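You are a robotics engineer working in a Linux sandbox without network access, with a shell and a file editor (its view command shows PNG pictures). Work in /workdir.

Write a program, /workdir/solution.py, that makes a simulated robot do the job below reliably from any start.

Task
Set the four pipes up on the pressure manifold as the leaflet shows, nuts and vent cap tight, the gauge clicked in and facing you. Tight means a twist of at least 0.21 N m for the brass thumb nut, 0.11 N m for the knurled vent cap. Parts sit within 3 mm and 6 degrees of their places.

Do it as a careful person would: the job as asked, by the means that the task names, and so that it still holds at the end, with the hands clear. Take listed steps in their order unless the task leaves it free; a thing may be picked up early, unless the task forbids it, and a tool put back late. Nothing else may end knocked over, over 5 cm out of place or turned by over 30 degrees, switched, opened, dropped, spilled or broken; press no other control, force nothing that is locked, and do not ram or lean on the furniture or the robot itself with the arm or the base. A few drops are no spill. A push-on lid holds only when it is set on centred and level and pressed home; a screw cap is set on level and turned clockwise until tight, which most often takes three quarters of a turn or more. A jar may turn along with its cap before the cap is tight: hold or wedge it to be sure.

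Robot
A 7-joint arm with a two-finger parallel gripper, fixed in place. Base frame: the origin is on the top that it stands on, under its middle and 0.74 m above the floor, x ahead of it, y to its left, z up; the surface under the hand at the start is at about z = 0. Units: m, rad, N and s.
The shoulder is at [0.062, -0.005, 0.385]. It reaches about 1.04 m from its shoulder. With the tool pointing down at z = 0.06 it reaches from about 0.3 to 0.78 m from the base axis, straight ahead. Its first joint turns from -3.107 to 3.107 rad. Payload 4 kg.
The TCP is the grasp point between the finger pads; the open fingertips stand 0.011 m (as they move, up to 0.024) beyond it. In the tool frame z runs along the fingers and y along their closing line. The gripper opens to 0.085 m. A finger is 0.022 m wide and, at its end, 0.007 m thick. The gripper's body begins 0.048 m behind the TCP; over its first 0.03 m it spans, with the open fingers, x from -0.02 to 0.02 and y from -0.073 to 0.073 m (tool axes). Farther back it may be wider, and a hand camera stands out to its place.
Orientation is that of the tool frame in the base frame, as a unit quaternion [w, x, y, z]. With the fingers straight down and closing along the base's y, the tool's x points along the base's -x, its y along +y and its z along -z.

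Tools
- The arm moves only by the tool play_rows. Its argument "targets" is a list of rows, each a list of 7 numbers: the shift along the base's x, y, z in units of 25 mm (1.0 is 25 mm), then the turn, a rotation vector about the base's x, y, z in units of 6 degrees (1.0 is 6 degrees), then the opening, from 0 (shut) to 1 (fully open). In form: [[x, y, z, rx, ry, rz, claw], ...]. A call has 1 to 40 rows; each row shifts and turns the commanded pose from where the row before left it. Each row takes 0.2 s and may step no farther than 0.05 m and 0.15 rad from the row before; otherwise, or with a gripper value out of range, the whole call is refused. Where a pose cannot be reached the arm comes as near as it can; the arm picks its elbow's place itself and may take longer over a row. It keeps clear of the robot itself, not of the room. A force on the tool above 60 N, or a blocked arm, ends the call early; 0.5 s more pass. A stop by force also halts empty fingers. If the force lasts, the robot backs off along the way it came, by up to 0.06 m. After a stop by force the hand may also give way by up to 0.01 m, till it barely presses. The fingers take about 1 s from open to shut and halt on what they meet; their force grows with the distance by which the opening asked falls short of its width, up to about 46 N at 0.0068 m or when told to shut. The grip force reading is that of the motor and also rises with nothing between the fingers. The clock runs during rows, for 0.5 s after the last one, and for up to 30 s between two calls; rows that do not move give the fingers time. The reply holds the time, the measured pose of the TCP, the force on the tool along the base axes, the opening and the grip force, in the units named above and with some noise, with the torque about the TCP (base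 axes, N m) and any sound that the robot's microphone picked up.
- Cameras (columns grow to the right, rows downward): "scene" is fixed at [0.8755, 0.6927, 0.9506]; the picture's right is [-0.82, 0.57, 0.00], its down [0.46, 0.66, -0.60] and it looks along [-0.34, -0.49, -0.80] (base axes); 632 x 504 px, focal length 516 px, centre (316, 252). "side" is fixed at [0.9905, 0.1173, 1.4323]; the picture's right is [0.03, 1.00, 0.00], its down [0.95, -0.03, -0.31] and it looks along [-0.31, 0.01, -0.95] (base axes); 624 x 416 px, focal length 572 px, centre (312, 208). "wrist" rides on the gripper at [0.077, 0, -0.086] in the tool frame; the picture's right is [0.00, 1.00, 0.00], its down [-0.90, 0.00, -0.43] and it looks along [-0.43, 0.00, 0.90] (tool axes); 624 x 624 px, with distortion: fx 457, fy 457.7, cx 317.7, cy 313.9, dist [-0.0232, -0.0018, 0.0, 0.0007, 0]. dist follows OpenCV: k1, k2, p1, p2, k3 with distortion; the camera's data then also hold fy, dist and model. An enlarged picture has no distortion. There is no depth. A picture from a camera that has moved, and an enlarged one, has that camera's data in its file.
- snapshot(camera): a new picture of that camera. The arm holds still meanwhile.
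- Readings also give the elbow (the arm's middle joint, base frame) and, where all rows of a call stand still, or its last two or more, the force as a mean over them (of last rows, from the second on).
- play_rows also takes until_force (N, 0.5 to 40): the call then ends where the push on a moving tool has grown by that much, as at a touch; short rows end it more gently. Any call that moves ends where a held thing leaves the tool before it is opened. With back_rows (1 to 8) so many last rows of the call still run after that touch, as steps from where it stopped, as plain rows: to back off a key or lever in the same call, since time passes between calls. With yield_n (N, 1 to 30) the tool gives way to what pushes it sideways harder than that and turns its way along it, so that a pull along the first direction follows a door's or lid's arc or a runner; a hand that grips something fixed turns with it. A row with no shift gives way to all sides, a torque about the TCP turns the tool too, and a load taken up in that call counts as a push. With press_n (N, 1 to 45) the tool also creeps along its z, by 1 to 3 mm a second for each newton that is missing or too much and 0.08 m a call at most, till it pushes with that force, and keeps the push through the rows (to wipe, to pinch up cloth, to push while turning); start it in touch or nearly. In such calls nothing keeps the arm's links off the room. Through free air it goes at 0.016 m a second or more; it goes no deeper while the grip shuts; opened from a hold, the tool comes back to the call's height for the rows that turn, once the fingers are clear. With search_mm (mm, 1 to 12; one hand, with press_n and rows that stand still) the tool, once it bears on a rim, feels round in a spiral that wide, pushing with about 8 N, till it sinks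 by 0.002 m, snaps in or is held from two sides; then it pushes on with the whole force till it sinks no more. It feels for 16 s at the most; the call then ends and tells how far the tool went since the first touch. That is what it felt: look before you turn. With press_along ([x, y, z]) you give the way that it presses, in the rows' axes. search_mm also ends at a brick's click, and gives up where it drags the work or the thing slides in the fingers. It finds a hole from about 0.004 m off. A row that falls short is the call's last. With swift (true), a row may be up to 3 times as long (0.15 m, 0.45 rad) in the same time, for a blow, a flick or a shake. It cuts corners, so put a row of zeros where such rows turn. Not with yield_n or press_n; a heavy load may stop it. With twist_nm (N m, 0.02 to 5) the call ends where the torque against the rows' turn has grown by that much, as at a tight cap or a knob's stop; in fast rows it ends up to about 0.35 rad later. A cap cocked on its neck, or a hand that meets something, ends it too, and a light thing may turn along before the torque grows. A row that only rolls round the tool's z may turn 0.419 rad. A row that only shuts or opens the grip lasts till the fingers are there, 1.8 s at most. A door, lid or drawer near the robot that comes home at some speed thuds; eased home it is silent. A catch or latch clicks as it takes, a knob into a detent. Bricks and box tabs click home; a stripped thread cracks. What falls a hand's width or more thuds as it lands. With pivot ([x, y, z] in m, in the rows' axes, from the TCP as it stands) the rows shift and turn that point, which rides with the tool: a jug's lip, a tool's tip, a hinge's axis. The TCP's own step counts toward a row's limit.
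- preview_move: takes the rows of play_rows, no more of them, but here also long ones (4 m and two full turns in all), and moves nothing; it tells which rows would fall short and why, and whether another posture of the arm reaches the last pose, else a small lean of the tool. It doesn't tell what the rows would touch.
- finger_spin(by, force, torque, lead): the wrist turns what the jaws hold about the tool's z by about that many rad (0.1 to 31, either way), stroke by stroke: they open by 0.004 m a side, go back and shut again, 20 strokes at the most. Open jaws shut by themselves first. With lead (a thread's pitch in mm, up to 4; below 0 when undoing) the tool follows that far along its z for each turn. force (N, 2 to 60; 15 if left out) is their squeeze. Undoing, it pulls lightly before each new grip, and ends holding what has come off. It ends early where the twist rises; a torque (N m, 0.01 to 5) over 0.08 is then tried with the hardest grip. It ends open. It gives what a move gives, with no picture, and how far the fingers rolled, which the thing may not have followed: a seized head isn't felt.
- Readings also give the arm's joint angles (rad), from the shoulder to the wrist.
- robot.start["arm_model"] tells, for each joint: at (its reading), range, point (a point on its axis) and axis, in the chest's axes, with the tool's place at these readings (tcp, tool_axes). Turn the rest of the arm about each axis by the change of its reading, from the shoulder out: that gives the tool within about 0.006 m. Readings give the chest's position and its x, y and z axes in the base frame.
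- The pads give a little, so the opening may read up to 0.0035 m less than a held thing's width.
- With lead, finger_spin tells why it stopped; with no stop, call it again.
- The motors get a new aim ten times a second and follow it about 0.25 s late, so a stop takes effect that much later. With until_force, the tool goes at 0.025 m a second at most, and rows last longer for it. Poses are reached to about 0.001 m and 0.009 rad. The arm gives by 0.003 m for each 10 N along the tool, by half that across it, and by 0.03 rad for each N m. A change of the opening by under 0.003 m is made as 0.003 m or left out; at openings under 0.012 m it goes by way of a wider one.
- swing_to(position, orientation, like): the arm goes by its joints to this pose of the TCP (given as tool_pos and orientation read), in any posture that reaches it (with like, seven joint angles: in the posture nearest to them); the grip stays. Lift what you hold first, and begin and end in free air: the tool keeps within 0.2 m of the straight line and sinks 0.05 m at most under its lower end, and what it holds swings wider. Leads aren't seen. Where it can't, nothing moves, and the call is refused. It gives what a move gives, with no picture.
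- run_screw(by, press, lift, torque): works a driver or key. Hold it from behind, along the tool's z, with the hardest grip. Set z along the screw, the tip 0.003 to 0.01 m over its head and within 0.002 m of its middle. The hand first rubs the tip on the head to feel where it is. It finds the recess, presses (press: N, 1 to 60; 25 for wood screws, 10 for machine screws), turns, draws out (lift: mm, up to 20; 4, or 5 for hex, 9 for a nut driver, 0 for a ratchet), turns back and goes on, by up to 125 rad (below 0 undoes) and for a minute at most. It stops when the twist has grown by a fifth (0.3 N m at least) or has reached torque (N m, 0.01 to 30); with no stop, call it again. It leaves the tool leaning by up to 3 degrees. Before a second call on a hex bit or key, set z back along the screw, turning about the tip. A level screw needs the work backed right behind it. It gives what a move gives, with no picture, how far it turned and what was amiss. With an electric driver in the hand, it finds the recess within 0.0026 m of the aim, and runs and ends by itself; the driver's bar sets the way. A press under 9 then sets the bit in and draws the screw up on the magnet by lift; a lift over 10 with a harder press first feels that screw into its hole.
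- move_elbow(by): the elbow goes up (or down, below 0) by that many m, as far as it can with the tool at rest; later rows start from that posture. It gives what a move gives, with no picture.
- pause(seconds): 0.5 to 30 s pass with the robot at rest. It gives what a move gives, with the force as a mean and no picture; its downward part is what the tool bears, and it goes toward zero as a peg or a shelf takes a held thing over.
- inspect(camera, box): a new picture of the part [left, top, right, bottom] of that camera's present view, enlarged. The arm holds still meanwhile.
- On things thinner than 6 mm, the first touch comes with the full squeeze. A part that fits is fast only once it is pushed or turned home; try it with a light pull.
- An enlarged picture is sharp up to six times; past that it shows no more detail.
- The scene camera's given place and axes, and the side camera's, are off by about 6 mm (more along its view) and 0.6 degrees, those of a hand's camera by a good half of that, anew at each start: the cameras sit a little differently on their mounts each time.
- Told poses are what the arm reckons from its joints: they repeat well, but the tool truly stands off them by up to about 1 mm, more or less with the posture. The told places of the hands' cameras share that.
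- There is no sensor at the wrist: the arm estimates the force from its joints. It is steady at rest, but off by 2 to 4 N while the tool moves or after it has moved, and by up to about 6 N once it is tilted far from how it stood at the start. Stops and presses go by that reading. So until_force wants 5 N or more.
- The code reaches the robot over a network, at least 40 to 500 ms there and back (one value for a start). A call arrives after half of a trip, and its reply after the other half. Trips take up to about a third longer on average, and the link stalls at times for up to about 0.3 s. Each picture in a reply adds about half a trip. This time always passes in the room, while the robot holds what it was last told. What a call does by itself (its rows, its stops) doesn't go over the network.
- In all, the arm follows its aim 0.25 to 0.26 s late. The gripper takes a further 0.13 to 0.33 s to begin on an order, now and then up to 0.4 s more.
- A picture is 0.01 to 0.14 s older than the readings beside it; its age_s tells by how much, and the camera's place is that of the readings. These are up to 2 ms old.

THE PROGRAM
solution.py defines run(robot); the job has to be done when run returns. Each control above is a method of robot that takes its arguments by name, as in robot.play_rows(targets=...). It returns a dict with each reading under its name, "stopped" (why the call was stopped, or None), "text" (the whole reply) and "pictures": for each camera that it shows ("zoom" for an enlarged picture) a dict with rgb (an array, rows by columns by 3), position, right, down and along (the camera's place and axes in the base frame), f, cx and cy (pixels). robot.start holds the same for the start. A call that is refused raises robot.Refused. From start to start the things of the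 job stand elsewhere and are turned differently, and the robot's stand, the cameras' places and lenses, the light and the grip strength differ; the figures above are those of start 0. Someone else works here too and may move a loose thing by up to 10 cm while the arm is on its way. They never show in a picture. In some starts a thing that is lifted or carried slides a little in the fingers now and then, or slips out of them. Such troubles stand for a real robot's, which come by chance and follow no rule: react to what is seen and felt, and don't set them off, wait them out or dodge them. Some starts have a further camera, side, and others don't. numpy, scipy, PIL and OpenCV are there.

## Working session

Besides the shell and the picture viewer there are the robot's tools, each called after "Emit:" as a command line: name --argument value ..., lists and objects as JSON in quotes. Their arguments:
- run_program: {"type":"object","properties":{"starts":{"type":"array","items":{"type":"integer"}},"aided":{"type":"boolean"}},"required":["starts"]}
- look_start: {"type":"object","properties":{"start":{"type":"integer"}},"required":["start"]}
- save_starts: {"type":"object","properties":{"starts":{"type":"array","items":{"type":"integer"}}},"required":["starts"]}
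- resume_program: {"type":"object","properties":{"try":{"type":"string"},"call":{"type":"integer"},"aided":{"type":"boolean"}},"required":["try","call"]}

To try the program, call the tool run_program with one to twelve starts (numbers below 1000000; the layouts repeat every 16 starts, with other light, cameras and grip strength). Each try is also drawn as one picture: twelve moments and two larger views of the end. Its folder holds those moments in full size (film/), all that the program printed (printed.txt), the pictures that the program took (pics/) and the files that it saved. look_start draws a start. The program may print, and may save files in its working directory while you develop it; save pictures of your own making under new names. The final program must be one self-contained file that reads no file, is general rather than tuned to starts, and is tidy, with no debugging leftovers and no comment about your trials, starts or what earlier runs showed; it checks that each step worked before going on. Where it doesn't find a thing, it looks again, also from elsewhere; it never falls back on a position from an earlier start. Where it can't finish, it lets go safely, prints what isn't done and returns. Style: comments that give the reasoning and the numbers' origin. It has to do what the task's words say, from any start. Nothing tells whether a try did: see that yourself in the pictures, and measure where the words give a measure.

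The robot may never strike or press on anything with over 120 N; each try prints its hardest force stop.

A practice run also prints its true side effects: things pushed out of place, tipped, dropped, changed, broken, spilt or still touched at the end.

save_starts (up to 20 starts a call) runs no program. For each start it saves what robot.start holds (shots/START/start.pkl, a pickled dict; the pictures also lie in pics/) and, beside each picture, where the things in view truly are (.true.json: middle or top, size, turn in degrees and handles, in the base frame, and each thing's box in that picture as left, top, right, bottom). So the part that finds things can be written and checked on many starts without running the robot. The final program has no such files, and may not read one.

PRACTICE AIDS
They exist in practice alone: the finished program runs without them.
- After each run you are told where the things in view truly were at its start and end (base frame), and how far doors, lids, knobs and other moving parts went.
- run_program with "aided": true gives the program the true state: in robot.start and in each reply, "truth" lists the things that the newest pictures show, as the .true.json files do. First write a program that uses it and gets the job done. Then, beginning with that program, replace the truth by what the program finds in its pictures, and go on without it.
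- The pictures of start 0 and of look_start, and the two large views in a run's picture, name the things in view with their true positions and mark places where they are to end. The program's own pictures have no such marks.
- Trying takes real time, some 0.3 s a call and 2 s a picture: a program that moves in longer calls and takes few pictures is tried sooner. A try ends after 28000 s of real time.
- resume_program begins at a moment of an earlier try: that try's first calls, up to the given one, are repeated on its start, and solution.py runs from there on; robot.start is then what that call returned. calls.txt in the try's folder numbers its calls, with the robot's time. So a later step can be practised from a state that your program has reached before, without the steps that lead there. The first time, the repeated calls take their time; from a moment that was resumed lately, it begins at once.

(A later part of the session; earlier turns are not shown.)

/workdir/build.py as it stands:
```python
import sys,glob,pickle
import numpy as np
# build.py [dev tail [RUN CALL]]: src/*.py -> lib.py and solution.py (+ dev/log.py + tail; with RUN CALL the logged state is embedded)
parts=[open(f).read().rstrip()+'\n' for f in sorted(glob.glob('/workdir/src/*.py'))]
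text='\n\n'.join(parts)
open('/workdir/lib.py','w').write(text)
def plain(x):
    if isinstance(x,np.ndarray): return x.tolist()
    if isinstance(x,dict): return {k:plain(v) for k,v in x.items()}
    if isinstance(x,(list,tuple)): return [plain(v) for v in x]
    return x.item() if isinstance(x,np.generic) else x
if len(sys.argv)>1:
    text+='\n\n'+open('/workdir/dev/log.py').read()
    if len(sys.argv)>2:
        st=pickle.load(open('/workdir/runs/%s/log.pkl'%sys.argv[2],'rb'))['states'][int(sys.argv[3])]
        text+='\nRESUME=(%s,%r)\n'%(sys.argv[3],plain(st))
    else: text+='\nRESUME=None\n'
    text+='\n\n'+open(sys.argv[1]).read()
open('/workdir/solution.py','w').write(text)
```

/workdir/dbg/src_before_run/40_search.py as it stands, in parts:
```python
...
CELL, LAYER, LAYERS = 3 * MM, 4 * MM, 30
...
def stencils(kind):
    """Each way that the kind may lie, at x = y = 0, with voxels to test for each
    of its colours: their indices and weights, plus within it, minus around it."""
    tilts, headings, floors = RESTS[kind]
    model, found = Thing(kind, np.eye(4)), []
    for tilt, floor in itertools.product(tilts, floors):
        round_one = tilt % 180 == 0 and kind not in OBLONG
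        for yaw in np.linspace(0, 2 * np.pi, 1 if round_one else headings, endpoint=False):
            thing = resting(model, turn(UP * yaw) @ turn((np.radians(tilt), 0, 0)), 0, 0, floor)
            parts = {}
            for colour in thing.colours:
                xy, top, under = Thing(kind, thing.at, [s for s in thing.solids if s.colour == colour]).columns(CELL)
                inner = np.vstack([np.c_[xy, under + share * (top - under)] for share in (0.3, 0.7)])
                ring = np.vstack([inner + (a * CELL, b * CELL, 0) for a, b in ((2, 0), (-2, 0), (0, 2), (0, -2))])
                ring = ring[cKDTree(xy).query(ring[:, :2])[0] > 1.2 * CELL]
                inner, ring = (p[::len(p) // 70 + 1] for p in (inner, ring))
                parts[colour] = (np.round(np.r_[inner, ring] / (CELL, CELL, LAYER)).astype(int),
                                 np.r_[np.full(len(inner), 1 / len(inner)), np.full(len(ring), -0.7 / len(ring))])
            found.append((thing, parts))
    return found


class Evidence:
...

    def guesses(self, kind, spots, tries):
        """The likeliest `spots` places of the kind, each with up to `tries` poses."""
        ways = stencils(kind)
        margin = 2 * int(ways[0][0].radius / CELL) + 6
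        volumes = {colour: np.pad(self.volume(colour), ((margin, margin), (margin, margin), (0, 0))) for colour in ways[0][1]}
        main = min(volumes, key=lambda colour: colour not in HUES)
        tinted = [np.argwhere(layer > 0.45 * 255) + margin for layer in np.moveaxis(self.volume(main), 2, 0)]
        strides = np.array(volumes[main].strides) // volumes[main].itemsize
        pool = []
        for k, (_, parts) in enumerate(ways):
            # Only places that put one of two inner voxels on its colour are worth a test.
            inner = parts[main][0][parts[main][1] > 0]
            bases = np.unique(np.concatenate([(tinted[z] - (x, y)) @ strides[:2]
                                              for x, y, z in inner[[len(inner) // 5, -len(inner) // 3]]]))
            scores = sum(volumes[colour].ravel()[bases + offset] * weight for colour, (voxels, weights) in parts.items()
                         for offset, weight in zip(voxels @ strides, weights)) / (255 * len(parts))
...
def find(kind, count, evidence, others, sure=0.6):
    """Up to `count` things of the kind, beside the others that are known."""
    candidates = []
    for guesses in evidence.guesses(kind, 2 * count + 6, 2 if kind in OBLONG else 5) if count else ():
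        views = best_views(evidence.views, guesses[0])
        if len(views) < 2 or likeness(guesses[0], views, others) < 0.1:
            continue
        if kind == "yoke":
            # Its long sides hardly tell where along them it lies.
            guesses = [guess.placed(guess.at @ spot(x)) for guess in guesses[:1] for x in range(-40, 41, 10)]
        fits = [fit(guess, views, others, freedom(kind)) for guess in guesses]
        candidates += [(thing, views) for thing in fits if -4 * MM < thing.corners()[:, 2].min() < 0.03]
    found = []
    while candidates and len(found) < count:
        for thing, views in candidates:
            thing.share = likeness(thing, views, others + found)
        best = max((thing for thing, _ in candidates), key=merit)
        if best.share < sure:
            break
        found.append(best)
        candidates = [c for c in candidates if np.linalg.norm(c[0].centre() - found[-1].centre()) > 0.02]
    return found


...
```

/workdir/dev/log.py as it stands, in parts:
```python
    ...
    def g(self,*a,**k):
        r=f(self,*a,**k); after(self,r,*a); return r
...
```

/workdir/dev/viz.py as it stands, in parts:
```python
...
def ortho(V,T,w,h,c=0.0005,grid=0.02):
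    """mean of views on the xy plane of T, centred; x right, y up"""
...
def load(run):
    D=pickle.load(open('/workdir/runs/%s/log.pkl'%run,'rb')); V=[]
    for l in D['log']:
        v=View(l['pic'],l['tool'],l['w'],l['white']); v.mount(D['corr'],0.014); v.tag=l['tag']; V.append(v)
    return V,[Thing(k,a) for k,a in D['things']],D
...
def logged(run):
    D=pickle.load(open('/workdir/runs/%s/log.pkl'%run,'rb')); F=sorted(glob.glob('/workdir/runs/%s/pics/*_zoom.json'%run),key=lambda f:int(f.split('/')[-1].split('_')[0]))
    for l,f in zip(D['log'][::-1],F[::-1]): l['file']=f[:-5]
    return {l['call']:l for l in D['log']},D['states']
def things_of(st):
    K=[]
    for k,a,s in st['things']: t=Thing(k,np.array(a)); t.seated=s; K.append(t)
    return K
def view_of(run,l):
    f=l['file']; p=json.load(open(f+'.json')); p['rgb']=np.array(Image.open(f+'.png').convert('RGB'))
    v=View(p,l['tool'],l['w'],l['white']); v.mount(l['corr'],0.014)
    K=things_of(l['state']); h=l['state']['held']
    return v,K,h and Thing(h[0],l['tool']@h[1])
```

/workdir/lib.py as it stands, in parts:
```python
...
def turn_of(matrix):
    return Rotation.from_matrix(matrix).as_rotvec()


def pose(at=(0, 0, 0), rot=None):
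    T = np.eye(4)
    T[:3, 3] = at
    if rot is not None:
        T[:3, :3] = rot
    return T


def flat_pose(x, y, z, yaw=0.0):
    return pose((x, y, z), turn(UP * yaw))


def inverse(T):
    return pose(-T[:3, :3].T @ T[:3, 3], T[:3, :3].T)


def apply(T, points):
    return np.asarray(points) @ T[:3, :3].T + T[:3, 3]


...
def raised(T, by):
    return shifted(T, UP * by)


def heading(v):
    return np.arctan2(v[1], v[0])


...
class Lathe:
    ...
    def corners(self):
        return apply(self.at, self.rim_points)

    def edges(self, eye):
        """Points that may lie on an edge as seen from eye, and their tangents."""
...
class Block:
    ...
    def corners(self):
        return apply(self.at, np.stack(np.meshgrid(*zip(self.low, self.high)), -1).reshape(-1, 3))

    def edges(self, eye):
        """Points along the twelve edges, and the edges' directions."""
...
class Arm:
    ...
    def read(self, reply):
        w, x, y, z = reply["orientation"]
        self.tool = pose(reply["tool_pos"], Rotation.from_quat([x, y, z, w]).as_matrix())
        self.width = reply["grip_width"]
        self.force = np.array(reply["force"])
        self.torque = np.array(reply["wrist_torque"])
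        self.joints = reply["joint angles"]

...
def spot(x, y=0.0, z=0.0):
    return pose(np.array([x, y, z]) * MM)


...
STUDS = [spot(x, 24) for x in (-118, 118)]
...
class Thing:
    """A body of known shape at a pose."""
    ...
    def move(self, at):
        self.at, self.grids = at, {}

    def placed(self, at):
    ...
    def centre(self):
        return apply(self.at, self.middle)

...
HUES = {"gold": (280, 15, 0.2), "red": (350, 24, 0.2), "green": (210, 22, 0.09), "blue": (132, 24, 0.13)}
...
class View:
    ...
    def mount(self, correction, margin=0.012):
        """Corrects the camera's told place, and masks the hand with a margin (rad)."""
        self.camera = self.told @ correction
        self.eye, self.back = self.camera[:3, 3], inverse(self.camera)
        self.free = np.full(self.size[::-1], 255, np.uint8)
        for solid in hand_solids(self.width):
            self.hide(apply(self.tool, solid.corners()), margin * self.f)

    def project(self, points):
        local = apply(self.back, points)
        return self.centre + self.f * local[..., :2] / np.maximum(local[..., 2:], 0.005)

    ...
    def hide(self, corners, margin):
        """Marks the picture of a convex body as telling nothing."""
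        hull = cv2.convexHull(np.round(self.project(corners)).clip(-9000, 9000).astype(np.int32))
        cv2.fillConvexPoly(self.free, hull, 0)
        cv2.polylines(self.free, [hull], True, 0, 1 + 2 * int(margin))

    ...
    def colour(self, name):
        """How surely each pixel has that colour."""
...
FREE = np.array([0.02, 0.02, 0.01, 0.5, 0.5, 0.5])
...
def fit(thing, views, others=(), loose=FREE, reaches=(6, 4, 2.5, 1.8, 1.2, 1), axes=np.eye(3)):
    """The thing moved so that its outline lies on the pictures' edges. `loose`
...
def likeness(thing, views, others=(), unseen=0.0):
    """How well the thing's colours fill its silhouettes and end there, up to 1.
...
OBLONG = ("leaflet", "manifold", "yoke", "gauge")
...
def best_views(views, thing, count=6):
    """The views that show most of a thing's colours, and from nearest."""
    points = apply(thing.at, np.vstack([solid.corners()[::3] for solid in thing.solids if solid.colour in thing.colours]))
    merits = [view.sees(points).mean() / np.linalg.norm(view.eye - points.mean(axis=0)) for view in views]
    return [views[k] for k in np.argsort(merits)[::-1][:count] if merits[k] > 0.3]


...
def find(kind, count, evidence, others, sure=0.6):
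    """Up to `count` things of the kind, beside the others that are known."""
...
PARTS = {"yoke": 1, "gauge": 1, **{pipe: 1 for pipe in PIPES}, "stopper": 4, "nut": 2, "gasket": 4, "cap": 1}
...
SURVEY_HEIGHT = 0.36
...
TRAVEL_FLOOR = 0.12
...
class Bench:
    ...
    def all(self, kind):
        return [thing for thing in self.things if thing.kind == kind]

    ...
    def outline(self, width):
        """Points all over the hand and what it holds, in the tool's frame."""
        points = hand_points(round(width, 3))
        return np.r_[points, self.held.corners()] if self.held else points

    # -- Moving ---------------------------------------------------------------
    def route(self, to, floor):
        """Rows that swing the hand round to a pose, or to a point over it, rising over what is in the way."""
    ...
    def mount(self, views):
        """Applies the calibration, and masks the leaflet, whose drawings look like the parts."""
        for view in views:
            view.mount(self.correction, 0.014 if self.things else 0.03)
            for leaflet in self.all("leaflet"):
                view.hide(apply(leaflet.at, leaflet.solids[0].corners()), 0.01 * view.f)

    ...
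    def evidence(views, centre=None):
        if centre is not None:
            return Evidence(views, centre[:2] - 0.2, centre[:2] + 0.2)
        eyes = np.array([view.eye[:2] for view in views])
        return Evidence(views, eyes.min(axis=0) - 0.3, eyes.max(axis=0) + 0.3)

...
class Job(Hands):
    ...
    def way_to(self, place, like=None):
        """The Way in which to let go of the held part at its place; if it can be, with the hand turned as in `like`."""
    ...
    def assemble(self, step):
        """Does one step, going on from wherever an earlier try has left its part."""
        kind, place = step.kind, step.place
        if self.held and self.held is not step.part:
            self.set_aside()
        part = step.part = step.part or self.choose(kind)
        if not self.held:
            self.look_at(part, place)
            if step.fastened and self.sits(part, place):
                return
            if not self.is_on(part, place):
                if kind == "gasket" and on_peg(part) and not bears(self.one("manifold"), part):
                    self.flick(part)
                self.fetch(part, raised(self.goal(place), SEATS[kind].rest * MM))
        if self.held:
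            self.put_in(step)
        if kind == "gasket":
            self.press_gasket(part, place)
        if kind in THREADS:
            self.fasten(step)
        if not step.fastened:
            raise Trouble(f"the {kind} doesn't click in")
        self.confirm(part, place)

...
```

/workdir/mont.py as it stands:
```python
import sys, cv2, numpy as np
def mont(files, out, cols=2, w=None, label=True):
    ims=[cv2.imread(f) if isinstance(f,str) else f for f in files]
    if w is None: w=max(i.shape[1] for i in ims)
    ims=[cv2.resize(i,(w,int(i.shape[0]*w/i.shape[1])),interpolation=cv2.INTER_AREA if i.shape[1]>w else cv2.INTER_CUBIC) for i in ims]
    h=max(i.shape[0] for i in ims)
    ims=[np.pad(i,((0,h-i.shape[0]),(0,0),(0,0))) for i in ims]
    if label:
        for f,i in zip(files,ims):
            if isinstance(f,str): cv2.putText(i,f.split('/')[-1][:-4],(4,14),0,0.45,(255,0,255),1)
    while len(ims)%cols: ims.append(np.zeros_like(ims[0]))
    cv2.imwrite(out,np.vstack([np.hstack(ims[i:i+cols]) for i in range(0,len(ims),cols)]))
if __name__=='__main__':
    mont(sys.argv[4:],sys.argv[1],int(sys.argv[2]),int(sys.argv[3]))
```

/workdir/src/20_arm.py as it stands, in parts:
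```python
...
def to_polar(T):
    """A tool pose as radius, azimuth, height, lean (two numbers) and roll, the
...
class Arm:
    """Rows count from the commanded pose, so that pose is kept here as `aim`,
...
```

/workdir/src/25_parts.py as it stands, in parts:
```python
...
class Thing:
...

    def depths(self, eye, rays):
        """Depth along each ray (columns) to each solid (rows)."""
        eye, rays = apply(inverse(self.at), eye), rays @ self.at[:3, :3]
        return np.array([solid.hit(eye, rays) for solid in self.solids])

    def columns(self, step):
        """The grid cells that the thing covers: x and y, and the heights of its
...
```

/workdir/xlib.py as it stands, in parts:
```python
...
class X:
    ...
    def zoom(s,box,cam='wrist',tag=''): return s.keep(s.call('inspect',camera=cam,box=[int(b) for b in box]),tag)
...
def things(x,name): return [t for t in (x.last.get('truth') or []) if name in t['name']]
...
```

```bash
cd /workdir; python3 - <<'E'
import sys; sys.path[:0]=['/workdir','/workdir/dev']
from viz import *
for s,c0 in ((13,888),(2,746)):
    D=pickle.load(open('runs/036_start%d/log.pkl'%s,'rb'))
    for m in D['moves']:
        if c0-2<=m[0]<=c0+4: print(s,m[0],m[1],np.round(m[2][:3,3]*1e3),'hd %.0f'%np.degrees(heading(m[2][:3,0])),np.round(m[4],1),np.round(m[6],2),m[7] if m[1]!='inspect' else '',m[8])
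    l=[l for l in D['log'] if l['call']==c0][0]; st=l['state']
    class R: start=None
    b=Job.__new__(Job); b.things=things_of(st); b.held=Thing(*st['held']); b.arm=Arm.__new__(Arm); b.arm.aim=st['aim']; b.arm.width=l['w']; b.arm.joints=l['q']; b.steps=[]
    way=b.way_to(spot(0,24,128)); rows=b.route(raised(way.at@inverse(b.held.at),0.039),TRAVEL_FLOOR)
    studs=np.array([(b.things[0].at@a)[:3,3] for a in STUDS])
    for r in rows:
        y=r@b.held.at; p=apply(inverse(y),studs); print(np.round(y[:3,3]*1e3),'yaw %.0f'%np.degrees(heading(y[:3,0])),np.round(p[:,:2]*1e3).tolist())
E
```

```text
13 886 play_rows [501. 345.  44.] hd 0 [-0.4 -0.3  1.5] [ 0.72  1.04  0.11  1.42 -0.15  0.7  -0.55] {} 1
13 887 play_rows [501. 344.  74.] hd 0 [ 0.5 -0.5 -1.5] [ 0.72  0.99  0.11  1.42 -0.15  0.75 -0.55] {} 5
13 888 inspect [501. 344.  74.] hd 0 [ 0.5 -0.5 -1.5] [ 0.72  0.99  0.11  1.42 -0.15  0.75 -0.55]  0
13 889 preview_move [501. 344.  74.] hd 0 [ 0.5 -0.5 -1.5] [ 0.72  0.99  0.11  1.42 -0.15  0.75 -0.55] {} 19
13 890 play_rows [481. 132. 191.] hd 92 [-0.1 -1.  -0.7] [ 0.07  0.62 -0.35  1.81  0.31  0.77  1.02] {} 18
13 891 move_elbow [481. 131. 191.] hd 92 [-0.9 -0.8 -1.5] [ 0.22  0.6  -0.13  1.82  0.12  0.74  1.18] {'by': 0.3} 0
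13 892 inspect [481. 131. 191.] hd 92 [-0.9 -0.8 -1.5] [ 0.22  0.6  -0.13  1.82  0.12  0.74  1.18]  0
[501. 345.  74.] yaw -0 [[-15.0, -331.0], [-24.0, -95.0]]
[501. 345.  97.] yaw -0 [[-15.0, -331.0], [-24.0, -95.0]]
[501. 345. 120.] yaw -0 [[-15.0, -331.0], [-24.0, -95.0]]
[501. 345. 120.] yaw -0 [[-15.0, -331.0], [-24.0, -95.0]]
[503. 328. 130.] yaw 7 [[-55.0, -309.0], [-35.0, -74.0]]
[504. 310. 130.] yaw 14 [[-90.0, -282.0], [-41.0, -51.0]]
[505. 293. 129.] yaw 21 [[-119.0, -252.0], [-42.0, -29.0]]
[505. 275. 129.] yaw 28 [[-141.0, -220.0], [-37.0, -9.0]]
[505. 258. 129.] yaw 35 [[-157.0, -188.0], [-28.0, 10.0]]
[503. 241. 129.] yaw 43 [[-167.0, -155.0], [-14.0, 25.0]]
[502. 225. 129.] yaw 50 [[-171.0, -124.0], [3.0, 36.0]]
[500. 209. 129.] yaw 57 [[-170.0, -95.0], [22.0, 42.0]]
[497. 193. 132.] yaw 64 [[-165.0, -68.0], [42.0, 44.0]]
[494. 177. 141.] yaw 71 [[-157.0, -45.0], [63.0, 40.0]]
[490. 162. 150.] yaw 78 [[-145.0, -26.0], [84.0, 32.0]]
[486. 147. 159.] yaw 85 [[-132.0, -11.0], [102.0, 18.0]]
[481. 132. 168.] yaw 92 [[-118.0, -0.0], [118.0, -0.0]]
[481. 132. 168.] yaw 92 [[-118.0, -0.0], [118.0, -0.0]]
2 744 play_rows [349. 360.  44.] hd 45 [ 1.  -2.1 -1.4] [ 0.83  0.92 -0.09  1.8   0.15  0.43 -0.24] {} 1
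2 745 play_rows [349. 359.  74.] hd 45 [ 2.  -1.1 -4.1] [ 0.82  0.86 -0.1   1.8   0.14  0.5  -0.24] {} 5
2 746 inspect [349. 359.  74.] hd 45 [ 2.  -1.1 -4.1] [ 0.82  0.86 -0.1   1.8   0.14  0.5  -0.24]  0
2 747 preview_move [349. 359.  74.] hd 45 [ 2.  -1.1 -4.1] [ 0.82  0.86 -0.1   1.8   0.14  0.5  -0.24] {} 19
2 748 play_rows [509. 153. 193.] hd -45 [ 1.3 -0.8 -2.9] [ 0.5   0.65  0.28  1.71 -0.24  0.83 -0.89] {} 18
2 749 inspect [509. 153. 193.] hd -45 [ 1.3 -0.8 -2.9] [ 0.5   0.65  0.28  1.71 -0.24  0.83 -0.89]  0
2 750 inspect [509. 153. 193.] hd -45 [ 1.3 -0.8 -2.9] [ 0.5   0.65  0.28  1.71 -0.24  0.83 -0.89]  0
[348. 359.  74.] yaw 45 [[-30.0, -377.0], [-32.0, -141.0]]
[348. 359.  97.] yaw 45 [[-30.0, -378.0], [-32.0, -142.0]]
[348. 359. 121.] yaw 45 [[-29.0, -378.0], [-32.0, -142.0]]
[348. 359. 121.] yaw 45 [[-29.0, -378.0], [-32.0, -142.0]]
[364. 347. 130.] yaw 38 [[11.0, -359.0], [-20.0, -125.0]]
[380. 334. 130.] yaw 31 [[47.0, -336.0], [-11.0, -108.0]]
[395. 320. 130.] yaw 24 [[79.0, -310.0], [-6.0, -90.0]]
[409. 306. 130.] yaw 17 [[106.0, -280.0], [-5.0, -72.0]]
[423. 291. 130.] yaw 10 [[127.0, -249.0], [-8.0, -55.0]]
[436. 276. 130.] yaw 3 [[144.0, -215.0], [-13.0, -39.0]]
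[448. 260. 130.] yaw -4 [[155.0, -181.0], [-22.0, -25.0]]
[460. 243. 130.] yaw -10 [[161.0, -147.0], [-33.0, -14.0]]
[471. 226. 132.] yaw -17 [[162.0, -114.0], [-47.0, -5.0]]
[481. 208. 141.] yaw -24 [[158.0, -82.0], [-63.0, 2.0]]
[491. 190. 150.] yaw -31 [[149.0, -52.0], [-81.0, 5.0]]
[500. 172. 159.] yaw -38 [[135.0, -24.0], [-99.0, 4.0]]
[508. 153. 168.] yaw -45 [[118.0, -0.0], [-118.0, -0.0]]
[508. 153. 168.] yaw -45 [[118.0, -0.0], [-118.0, -0.0]]
```

```bash
cd /workdir; python3 - <<'E'
def sub(f,a,b,n=1):
    s=open(f).read(); assert s.count(a)>=1,(f,a); open(f,'w').write(s.replace(a,b) if n==0 else s.replace(a,b,n))
sub('src/25_parts.py','''        self.at, self.grids = at, {}
''','''        # Rounding errors would grow from product to product if the axes weren't set square each time.
        u, _, v = np.linalg.svd(at[:3, :3])
        self.at, self.grids = pose(at[:3, 3], u @ v), {}
''')
sub('src/50_bench.py','''        return np.r_[points, self.held.corners()] if self.held else points
''','''        if self.held:
            points = np.vstack([points] + [apply(self.held.at, solid.edges(np.ones(3))[0]) for solid in self.held.solids])
        return points
''')
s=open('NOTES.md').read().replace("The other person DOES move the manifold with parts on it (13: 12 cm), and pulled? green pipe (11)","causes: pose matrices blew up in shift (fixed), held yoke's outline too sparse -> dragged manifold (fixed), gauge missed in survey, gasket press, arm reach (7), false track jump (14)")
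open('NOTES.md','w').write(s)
E
python3 build.py; cat > dev/resurvey.py <<'E'
# offline: the survey's finding on a run's pictures. resurvey.py RUN... [kinds=a,b]
import sys,time,re,resource; sys.path[:0]=['/workdir','/workdir/dev']
from viz import *
import lib
def sweep_views(run):
    L,S=logged(run); c=min(S); K=things_of(S[c]); corr=S[c]['corr']
    ls=[l for k,l in L.items() if k<c]
    sw=[l for l in ls if abs(l['tool'][2,3]-SURVEY_HEIGHT)<0.02 or l['tool'][2,3]>0.37]
    V=[view_of(run,l)[0] for l in ls[:26]]
    for v in V: v.mount(corr,0.014); v.hide(apply(K[1].at,K[1].solids[0].corners()),0.01*v.f)
    return V,K,corr
if __name__=='__main__':
    for run in sys.argv[1:]:
        V,K,corr=sweep_views(run); known=K[:2]; E=Bench.evidence(V); out=''; t0=time.time()
        for kind,n in PARTS.items():
            f=find(kind,n,E,known,0.5); known=known+f
            out+=' %s %s'%(kind[:3],'/'.join('%.2f'%x.share for x in f)+'!'*(n-len(f)))
        print(run,out,'%.0fs'%(time.time()-t0),flush=True)
E
python3 - <<'E'
import sys; sys.path[:0]=['/workdir','/workdir/dev']
from resurvey import *
ims=[]
for s,kind in ((4,'gauge'),(6,'gauge'),(14,'gauge'),(1,'blue pipe')):
    V,K,corr=sweep_views('036_start%d'%s); E=Bench.evidence(V); known=K[:2]+[k for k in K if k.kind=='yoke']
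    print('start',s)
    for guesses in E.guesses(kind,8,2 if kind in OBLONG else 5):
        views=best_views(V,guesses[0]); g=guesses[0]
        lk=likeness(g,views,known) if len(views)>1 else -9
        fits=[fit(x,views,known,FREE) for x in guesses] if lk>0.0 else []
        print('  ',np.round(g.centre()*1e3),len(views),'%.2f'%lk,[('%.2f sup %.2f zmin %.0f'%(likeness(f,views,known),f.support,1e3*f.corners()[:,2].min())) for f in fits])
E
```

```text
start 4
   [421. 636.  18.] 4 0.90 ['0.93 sup 0.50 zmin 2', '-0.52 sup 0.44 zmin -1']
   [535. 477.  18.] 6 -0.66 []
   [559. 480.  18.] 6 -0.29 []
   [514. -69.  30.] 6 -0.48 []
   [517. 492.  30.] 6 -0.57 []
   [ 463. -177.   30.] 6 -0.36 []
   [508. 282.  30.] 6 -0.98 []
   [ 430. -165.   30.] 6 -0.27 []
start 6
   [179. 374.  18.] 6 -0.43 []
   [ 689. -178.   30.] 6 -0.51 []
   [ 692. -151.   30.] 6 -0.29 []
   [ 734. -136.   30.] 6 -0.60 []
   [ 740. -112.   30.] 6 -0.67 []
   [ 647. -190.   30.] 6 -0.46 []
   [ 668. -169.   30.] 6 -0.30 []
   [224. 380.  18.] 6 -0.80 []
start 14
   [803.  92.  10.] 6 -0.55 []
   [728. -43.  18.] 6 -0.43 []
   [ 275. -352.   30.] 6 -0.40 []
   [ 311. -466.   30.] 6 -0.42 []
   [869.  50.  10.] 3 -0.82 []
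   [710. -10.  18.] 6 -0.33 []
   [ 275. -394.   30.] 6 -0.61 []
   [ 308. -355.   30.] 6 -0.52 []
start 1
   [590. 296.  24.] 6 0.30 ['0.33 sup 0.24 zmin 3', '-0.16 sup 0.07 zmin 2', '-0.03 sup 0.14 zmin 14', '-0.40 sup 0.10 zmin 14', '0.01 sup 0.08 zmin 15']
   [413. 296.  24.] 6 0.32 ['0.32 sup 0.34 zmin 13', '0.32 sup 0.26 zmin 10', '-0.05 sup 0.12 zmin -7', '-0.39 sup 0.08 zmin 8', '-0.11 sup 0.08 zmin 12']
   [530. 296.  24.] 6 0.31 ['0.31 sup 0.21 zmin 9', '0.31 sup 0.18 zmin 13', '0.08 sup 0.14 zmin 15', '0.31 sup 0.19 zmin 10', '-0.47 sup 0.14 zmin -9']
   [560. 296.  24.] 6 0.32 ['0.32 sup 0.25 zmin 15', '0.31 sup 0.16 zmin 12', '0.02 sup 0.16 zmin 16', '0.31 sup 0.13 zmin 10', '-0.53 sup 0.14 zmin -10']
   [479. 296.  24.] 6 0.31 ['0.31 sup 0.28 zmin 14', '0.31 sup 0.18 zmin 13', '0.01 sup 0.14 zmin 10', '0.31 sup 0.22 zmin 12', '-0.47 sup 0.07 zmin -2']
   [449. 296.  24.] 6 0.32 ['0.32 sup 0.24 zmin 13', '0.31 sup 0.21 zmin 12', '-0.06 sup 0.09 zmin 15', '0.31 sup 0.18 zmin 11', '-0.48 sup 0.06 zmin 10']
   [620. 296.  24.] 6 -0.18 []
   [383. 296.  24.] 6 -0.07 []
```

```bash
cd /workdir; python3 - <<'E'
import sys; sys.path[:0]=['/workdir','/workdir/dev']
from resurvey import *
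ims=[]
for s,kind,c in ((4,'gauge',(0.421,0.636,0.018)),(6,'gauge',(0.179,0.374,0.018)),(14,'gauge',(0.802,0.094,0.014)),(1,'blue pipe',(0.625,-0.437,0.045))):
    V,K,corr=sweep_views('036_start%d'%s); c=np.array(c)
    t=Thing(kind,pose(c-Thing(kind,np.eye(4)).middle)); col='black' if kind=='gauge' else 'blue'
    for v in best_views(V,t,3):
        u=v.project(c[None])[0].astype(int); r=70
        a=np.pad(v.rgb[:,:,::-1],((r,r),(r,r),(0,0)))[u[1]:u[1]+2*r,u[0]:u[0]+2*r]
        m=np.pad(v.colour(col)&v.free,r)[u[1]:u[1]+2*r,u[0]:u[0]+2*r]
        ims+= [a,cv2.cvtColor(m,cv2.COLOR_GRAY2BGR)]
    print(s,v.white)
mont(ims,'dbg/a.png',6,230)
E
```

```text
4 [201. 206. 201.]
6 [167. 174. 173.]
14 [190. 192. 195.]
1 [217. 208. 202.]
```

View /workdir/dbg/a.png

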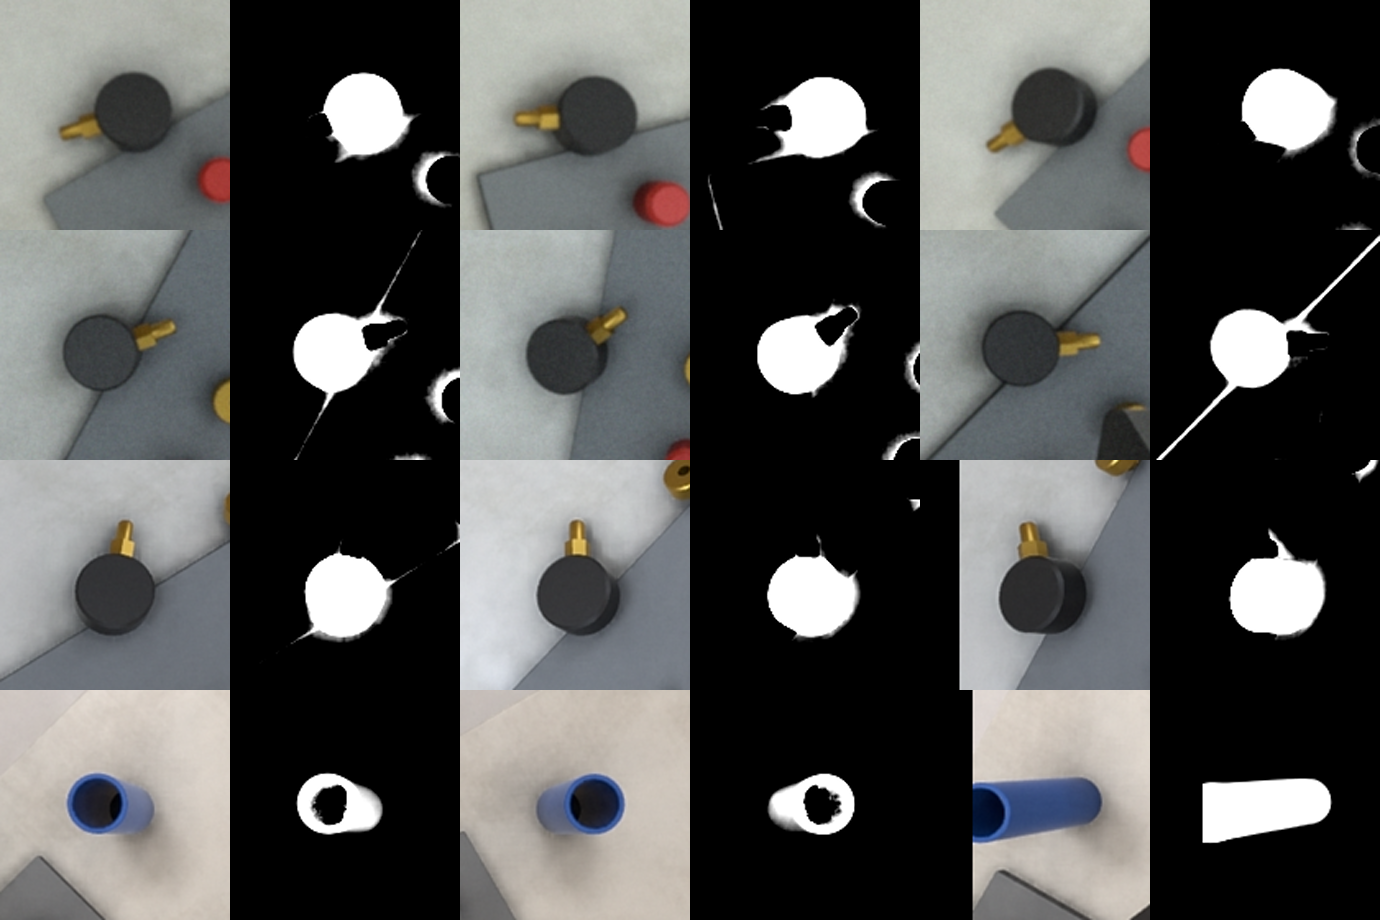

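```bash
cd /workdir; python3 - <<'E'
def sub(f,a,b,n=1):
    s=open(f).read(); assert s.count(a)>=1,(f,a); open(f,'w').write(s.replace(a,b) if n==0 else s.replace(a,b,n))
sub('src/25_parts.py','''    def depths(self, eye, rays):''','''    def only(self, colour):
        """The thing's solids of one colour."""
        return Thing(self.kind, self.at, [solid for solid in self.solids if solid.colour == colour])

    def depths(self, eye, rays):''')
sub('src/40_search.py','''Thing(kind, thing.at, [s for s in thing.solids if s.colour == colour]).columns(CELL)''','''thing.only(colour).columns(CELL)''')
sub('src/40_search.py','''    def guesses(self, kind, spots, tries):
        """The likeliest `spots` places of the kind, each with up to `tries` poses."""
        ways = stencils(kind)
        margin = 2 * int(ways[0][0].radius / CELL) + 6
        volumes = {colour: np.pad(self.volume(colour), ((margin, margin), (margin, margin), (0, 0))) for colour in ways[0][1]}
        main = min(volumes, key=lambda colour: colour not in HUES)
        tinted = [np.argwhere(layer > 0.45 * 255) + margin for layer in np.moveaxis(self.volume(main), 2, 0)]
''','''    def unexplained(self, colour, others):
        """The volume of a colour, less what lies in or under known things of that colour."""
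        volume = self.volume(colour).copy()
        for other in others:
            if colour in other.colours and other.kind in (*PARTS, "manifold"):
                xy, top, _ = other.only(colour).columns(CELL)
                cells = np.round((xy - self.low) / CELL + 1e-6).astype(int)
                within = ((cells >= 0) & (cells < self.shape)).all(axis=1)
                volume[tuple(cells[within].T)] *= np.arange(LAYERS) * LAYER > top[within, None] + LAYER
        return volume

    def guesses(self, kind, spots, tries, others):
        """The likeliest `spots` places of the kind, each with up to `tries` poses."""
        ways = stencils(kind)
        margin = 2 * int(ways[0][0].radius / CELL) + 6
        volumes = {colour: np.pad(self.unexplained(colour, others), ((margin, margin), (margin, margin), (0, 0))) for colour in ways[0][1]}
        main = min(volumes, key=lambda colour: colour not in HUES)
        tinted = [np.argwhere(layer > 0.45 * 255) for layer in np.moveaxis(volumes[main], 2, 0)]
''')
sub('src/40_search.py','''2 if kind in OBLONG else 5) if count else ():
        views = best_views(evidence.views, guesses[0])
        if len(views) < 2 or likeness(guesses[0], views, others) < 0.1:''','''2 if kind in OBLONG else 5, others) if count else ():
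        views = best_views(evidence.views, guesses[0])
        if len(views) < 2 or all(likeness(guess, views, others) < 0.1 for guess in guesses[:2]):''')
E
python3 build.py; (python3 dev/resurvey.py 036_start1 036_start2 036_start3 036_start4 036_start6 > /tmp/r1.txt 2>&1 &  python3 dev/resurvey.py 036_start7 036_start11 036_start13 036_start14 > /tmp/r2.txt 2>&1; wait); cat /tmp/r1.txt /tmp/r2.txt
```

```text
036_start1  yok 1.00 gau 0.92 blu 0.92 gre 0.96 bla 0.89 yel 0.97 sto 0.97/0.96/0.97/0.97 nut 0.96/0.97 gas 0.96/0.96/0.95/0.95 cap 0.99 32s
036_start2  yok 1.00 gau 0.96 blu 0.97 gre 0.97 bla 0.83 yel 0.95 sto 0.96/0.97/0.97/0.97 nut 0.96/0.98 gas 0.97/0.97/0.97/0.96 cap 0.99 25s
036_start3  yok 1.00 gau 0.95 blu 0.95 gre 0.97 bla 0.86 yel 0.97 sto 0.97/0.97/0.97/0.97 nut 0.95/0.97 gas 0.97/0.97/0.97/0.97 cap 0.99 27s
036_start4  yok 1.00 gau 0.93 blu 0.92 gre 0.94 bla 0.95 yel 0.91 sto 0.97/0.96/0.95/0.89 nut 0.95/0.96 gas 0.95/0.95/0.95/0.94 cap 0.98 27s
036_start6  yok 1.00 gau 0.95 blu 0.93 gre 0.97 bla 0.81 yel 0.93 sto 0.95/0.97/0.95/0.96 nut 0.95/0.96 gas 0.96/0.97/0.96/0.96 cap 0.98 23s
036_start7  yok 1.00 gau 0.97 blu 0.94 gre 0.96 bla 0.72 yel 0.95 sto 0.96/0.94/0.97/0.97 nut 0.97/0.97 gas 0.97/0.97/0.96/0.97 cap 0.99 31s
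036_start11  yok 0.74 gau 0.85 blu ! gre 0.92 bla 0.75 yel 0.99 sto 0.94/0.96/0.96/0.95 nut 0.96/0.93 gas 0.96/0.96/0.97! cap 0.99 28s
036_start13  yok 1.00 gau ! blu 0.98 gre 0.96 bla 0.70 yel 0.95 sto 0.97/0.96/0.97/0.97 nut 0.92/0.96 gas 0.97/0.97/0.97/0.97 cap 0.99 27s
036_start14  yok 1.00 gau 0.96 blu 0.95 gre 0.98 bla 0.75 yel 0.95 sto 0.96/0.96/0.97/0.97 nut 0.94/0.96 gas 0.96/0.97/0.96/0.96 cap 0.99 28s
```

```bash
cd /workdir; cat > dev/moves.py <<'E'
import sys; sys.path[:0]=['/workdir','/workdir/dev']
from viz import *
D=pickle.load(open('/workdir/runs/%s/log.pkl'%sys.argv[1],'rb'))
for m in D['moves']:
    if int(sys.argv[2])<=m[0]<=int(sys.argv[3]) and m[1]!='inspect':
        p=to_polar(m[2]); print(m[0],m[1][:7],np.round(m[2][:3,3]*1e3,1).tolist(),'lean %.2f %.2f roll %.2f'%tuple(p[3:]),'w %.1f'%(m[3]*1e3),'F',np.round(m[4],1).tolist(),'q' ,np.round(m[6],2).tolist() if len(sys.argv)>4 else '',*m[7].values(),'n',m[8])
E
python3 dev/moves.py 036_start7 405 470 q | grep -v "n 1$" | cut -c1-170 | tail -32
```

```text
423 play_ro [474.4, 60.8, 107.4] lean 0.37 -0.42 roll 0.71 w 20.0 F [-0.7, 0.6, -2.6] q [-0.32, 0.79, -0.15, 2.3, 1.09, -0.44, -0.02] n 6
424 preview [474.4, 60.8, 107.4] lean 0.37 -0.42 roll 0.71 w 20.0 F [-0.7, 0.6, -2.6] q [-0.32, 0.79, -0.15, 2.3, 1.09, -0.44, -0.02] n 10
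425 play_ro [465.8, 73.6, 144.2] lean -0.01 -0.00 roll 0.69 w 28.8 F [-0.3, 0.6, 0.1] q [0.61, 0.7, 0.63, 1.98, 2.48, -0.66, -1.83] n 9
426 move_el [465.8, 73.4, 144.0] lean -0.00 -0.00 roll 0.69 w 28.8 F [-0.4, 0.7, -1.0] q [0.43, 0.65, 0.35, 1.97, 2.75, -0.58, -2.08] 0.3 n 0
427 play_ro [465.7, 74.5, 87.1] lean 0.00 0.00 roll 0.69 w 28.8 F [-0.5, 0.7, -0.2] q [0.38, 0.78, 0.3, 1.98, 2.64, -0.45, -1.98] 12 n 2
430 play_ro [466.0, 74.2, 69.1] lean 0.00 0.00 roll 0.69 w 28.8 F [0.1, 0.4, -0.5] q [0.36, 0.82, 0.27, 1.99, 2.61, -0.4, -1.95] n 3
431 play_ro [465.9, 74.1, 48.6] lean 0.00 0.00 roll 0.69 w 28.8 F [-0.5, 0.3, 4.3] q [0.35, 0.87, 0.24, 1.98, 2.58, -0.36, -1.92] 12 n 11
432 play_ro [465.9, 74.3, 98.4] lean -0.00 -0.00 roll 0.69 w 28.8 F [0.0, 1.5, -1.6] q [0.4, 0.76, 0.32, 1.99, 2.64, -0.47, -1.98] n 7
434 preview [465.9, 74.3, 98.4] lean -0.00 -0.00 roll 0.69 w 28.8 F [0.0, 1.5, -1.6] q [0.4, 0.76, 0.32, 1.99, 2.64, -0.47, -1.98] n 14
435 play_ro [573.4, -199.5, 161.5] lean -0.00 0.01 roll 0.37 w 85.2 F [0.3, 1.6, -0.2] q [-0.03, 0.89, 0.63, 1.45, 2.56, -1.0, -2.35] n 13
436 move_el [573.5, -199.6, 161.6] lean -0.00 0.01 roll 0.37 w 85.2 F [0.3, 1.1, -0.7] q [-0.17, 0.84, 0.36, 1.44, 2.81, -0.92, -2.52] 0.3 n 0
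439 preview [573.5, -199.6, 161.6] lean -0.00 0.01 roll 0.37 w 85.2 F [0.3, 1.1, -0.7] q [-0.17, 0.84, 0.36, 1.44, 2.81, -0.92, -2.52] n 17
440 play_ro [529.2, -266.3, 147.0] lean 0.34 -0.02 roll -0.67 w 85.2 F [0.4, 1.5, -0.3] q [-0.4, 0.91, 0.55, 1.5, 2.26, -1.1, -3.01] n 16
441 move_el [529.4, -266.3, 147.2] lean 0.34 -0.02 roll -0.67 w 85.2 F [0.0, 1.4, -1.2] q [-0.46, 0.89, 0.44, 1.5, 2.34, -1.05, -3.06] 0.3 n 0
444 preview [529.4, -266.3, 147.2] lean 0.34 -0.02 roll -0.67 w 85.2 F [0.0, 1.4, -1.2] q [-0.46, 0.89, 0.44, 1.5, 2.34, -1.05, -3.06] n 10
445 play_ro [538.3, -202.6, 130.7] lean 0.00 0.00 roll -0.39 w 52.4 F [-0.2, -0.2, -0.5] q [0.05, 0.95, 0.81, 1.6, 2.34, -0.96, -2.9] n 9
446 move_el [538.2, -202.4, 130.3] lean 0.00 0.00 roll -0.39 w 52.4 F [0.8, -0.4, -1.9] q [-0.07, 0.88, 0.57, 1.6, 2.54, -0.85, -3.05] 0.3 n 0
447 play_ro [539.8, -202.9, 68.7] lean -0.00 -0.00 roll -0.39 w 52.4 F [-0.7, 1.1, 0.2] q [-0.01, 1.03, 0.67, 1.61, 2.31, -0.8, -2.89] 12 n 3
449 play_ro [539.8, -203.0, 34.2] lean 0.00 -0.01 roll -0.39 w 52.4 F [0.8, 0.1, -0.6] q [-0.03, 1.09, 0.64, 1.6, 2.26, -0.75, -2.85] 12 n 9
450 play_ro [538.6, -202.8, 33.8] lean 0.00 -0.01 roll -0.38 w 52.4 F [0.1, 0.6, -0.6] q [-0.03, 1.09, 0.63, 1.61, 2.26, -0.75, -2.84] n 3
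452 play_ro [538.1, -202.7, 35.0] lean -0.00 0.00 roll -0.38 w 52.4 F [-0.5, 0.8, -0.3] q [-0.03, 1.09, 0.64, 1.6, 2.27, -0.76, -2.86] n 3
453 play_ro [538.8, -202.2, 34.6] lean -0.00 0.00 roll -0.39 w 52.4 F [-1.2, 0.0, 0.2] q [-0.02, 1.09, 0.64, 1.6, 2.27, -0.76, -2.86] n 3
454 play_ro [513.0, -228.6, 45.8] lean -0.00 0.00 roll -0.32 w 52.4 F [-0.2, 0.6, -1.5] q [-0.09, 1.05, 0.63, 1.65, 2.28, -0.74, -2.78] n 27
456 preview [512.8, -228.6, 76.1] lean 0.00 -0.00 roll -0.32 w 52.4 F [-0.9, -0.5, -0.4] q [-0.07, 1.0, 0.68, 1.66, 2.31, -0.8, -2.8] n 8
457 play_ro [549.0, -235.8, 167.0] lean -0.00 0.01 roll -0.07 w 85.2 F [-1.8, 1.1, -0.5] q [-0.03, 0.91, 0.78, 1.48, 2.45, -1.05, -2.7] n 7
458 move_el [548.6, -236.6, 167.2] lean -0.00 0.01 roll -0.07 w 85.2 F [-0.5, -0.9, -1.0] q [-0.33, 0.8, 0.21, 1.47, 2.95, -0.9, -3.07] 0.3 n 0
462 preview [547.8, -236.2, 155.5] lean 0.01 0.00 roll -0.07 w 85.2 F [-1.2, -0.1, 0.3] q [-0.32, 0.82, 0.24, 1.48, 2.9, -0.87, -3.03] n 19
463 play_ro [552.8, -164.6, 142.9] lean -0.25 0.05 roll 1.37 w 85.2 F [0.1, 1.2, 0.6] q [0.22, 0.95, 0.74, 1.52, 2.72, -0.94, -1.54] n 18
464 move_el [552.9, -164.8, 143.0] lean -0.25 0.05 roll 1.37 w 85.2 F [0.5, 1.9, -0.3] q [0.07, 0.88, 0.44, 1.51, 3.03, -0.88, -1.78] 0.3 n 0
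467 preview [552.9, -164.8, 143.0] lean -0.25 0.05 roll 1.37 w 85.2 F [0.5, 1.9, -0.3] q [0.07, 0.88, 0.44, 1.51, 3.03, -0.88, -1.78] n 6
468 play_ro [555.3, -201.8, 156.4] lean -0.00 0.00 roll 1.44 w 85.2 F [-0.2, 0.3, 0.7] q [-0.17, 0.82, 0.38, 1.51, 2.79, -0.88, -1.43] n 5
469 move_el [555.2, -201.6, 156.0] lean -0.00 0.00 roll 1.44 w 85.2 F [-0.6, 0.4, -0.2] q [-0.25, 0.81, 0.22, 1.51, 2.93, -0.85, -1.54] 0.3 n 0
```

```bash
cd /workdir
python3 - <<'E'
import sys; sys.path[:0]=['/workdir','/workdir/dev']
from resurvey import *
ims=[]
for s,kind in ((11,'yoke'),(13,'gauge')):
    V,K,corr=sweep_views('036_start%d'%s); E=Bench.evidence(V); known=K[:2]+[k for k in K if k.kind=='yoke' and kind!='yoke']
    print('start',s,'corr',np.round(corr[:3,3]*1e3,1),np.round(np.degrees(turn_of(corr[:3,:3])),2),[np.round(k.centre()*1e3) for k in K if k.kind in('leaflet',kind)], len(glob.glob('runs/036_start%d/pics/*zoom.json'%s)),len(logged('036_start%d'%s)[0]))
    for guesses in E.guesses(kind,8,2,known):
        views=best_views(V,guesses[0]); g=guesses[0]
        lk=[likeness(g,views,known) if len(views)>1 else -9 for g in guesses]
        fits=[fit(x,views,known,FREE) for x in guesses] if max(lk)>0.0 else []
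        print('  ',np.round(g.centre()*1e3),len(views),np.round(lk,2),[('%.2f sup %.2f zmin %.0f'%(likeness(f,views,known),f.support,1e3*f.corners()[:,2].min())) for f in fits])
    T=flat_pose(0.5,0,0.02)
    ims.append(ortho(V,T,0.9,1.5,0.0015,0.1))
mont(ims,'dbg/a.png',2,600)
E
```

```text
start 11 corr [ 1.4 -0.2 -7. ] [-0.05 -0.18 -0.26] [array([209., 125., 135.]), array([493., 377.,  26.])] 215 214
   [493. 376.  25.] 6 [ 0.73 -0.73] ['0.74 sup 0.66 zmin 21', '-0.59 sup 0.07 zmin -76']
   [577. 364.  25.] 6 [ 0.19 -0.71] ['0.27 sup 0.29 zmin 21', '-0.71 sup 0.05 zmin -11']
   [412. 388.  25.] 6 [ 0.27 -0.69] ['0.31 sup 0.20 zmin 16', '-0.68 sup 0.08 zmin -33']
   [658. 358.  25.] 6 [-0.15] []
start 13 corr [-2.7  0.4 -3.4] [ 0.23 -0.07  0.21] [array([222., 154., 135.])] 356 356
   [375. 484.  18.] 6 [-0.94 -0.99] []
   [399. 445.  18.] 6 [-0.52 -0.45] []
   [534. 379.  18.] 6 [0.07 0.02] ['0.10 sup 0.16 zmin -2', '0.04 sup 0.13 zmin -1']
   [ 480. -281.   30.] 6 [-0.4  -0.33] []
   [ 522. -281.   30.] 6 [-0.29 -0.39] []
   [ 612. -170.   30.] 6 [-0.43 -0.55] []
   [ 537. -236.   30.] 6 [-0.38 -0.4 ] []
   [ 513. -245.   30.] 6 [-0.46 -0.51] []
```

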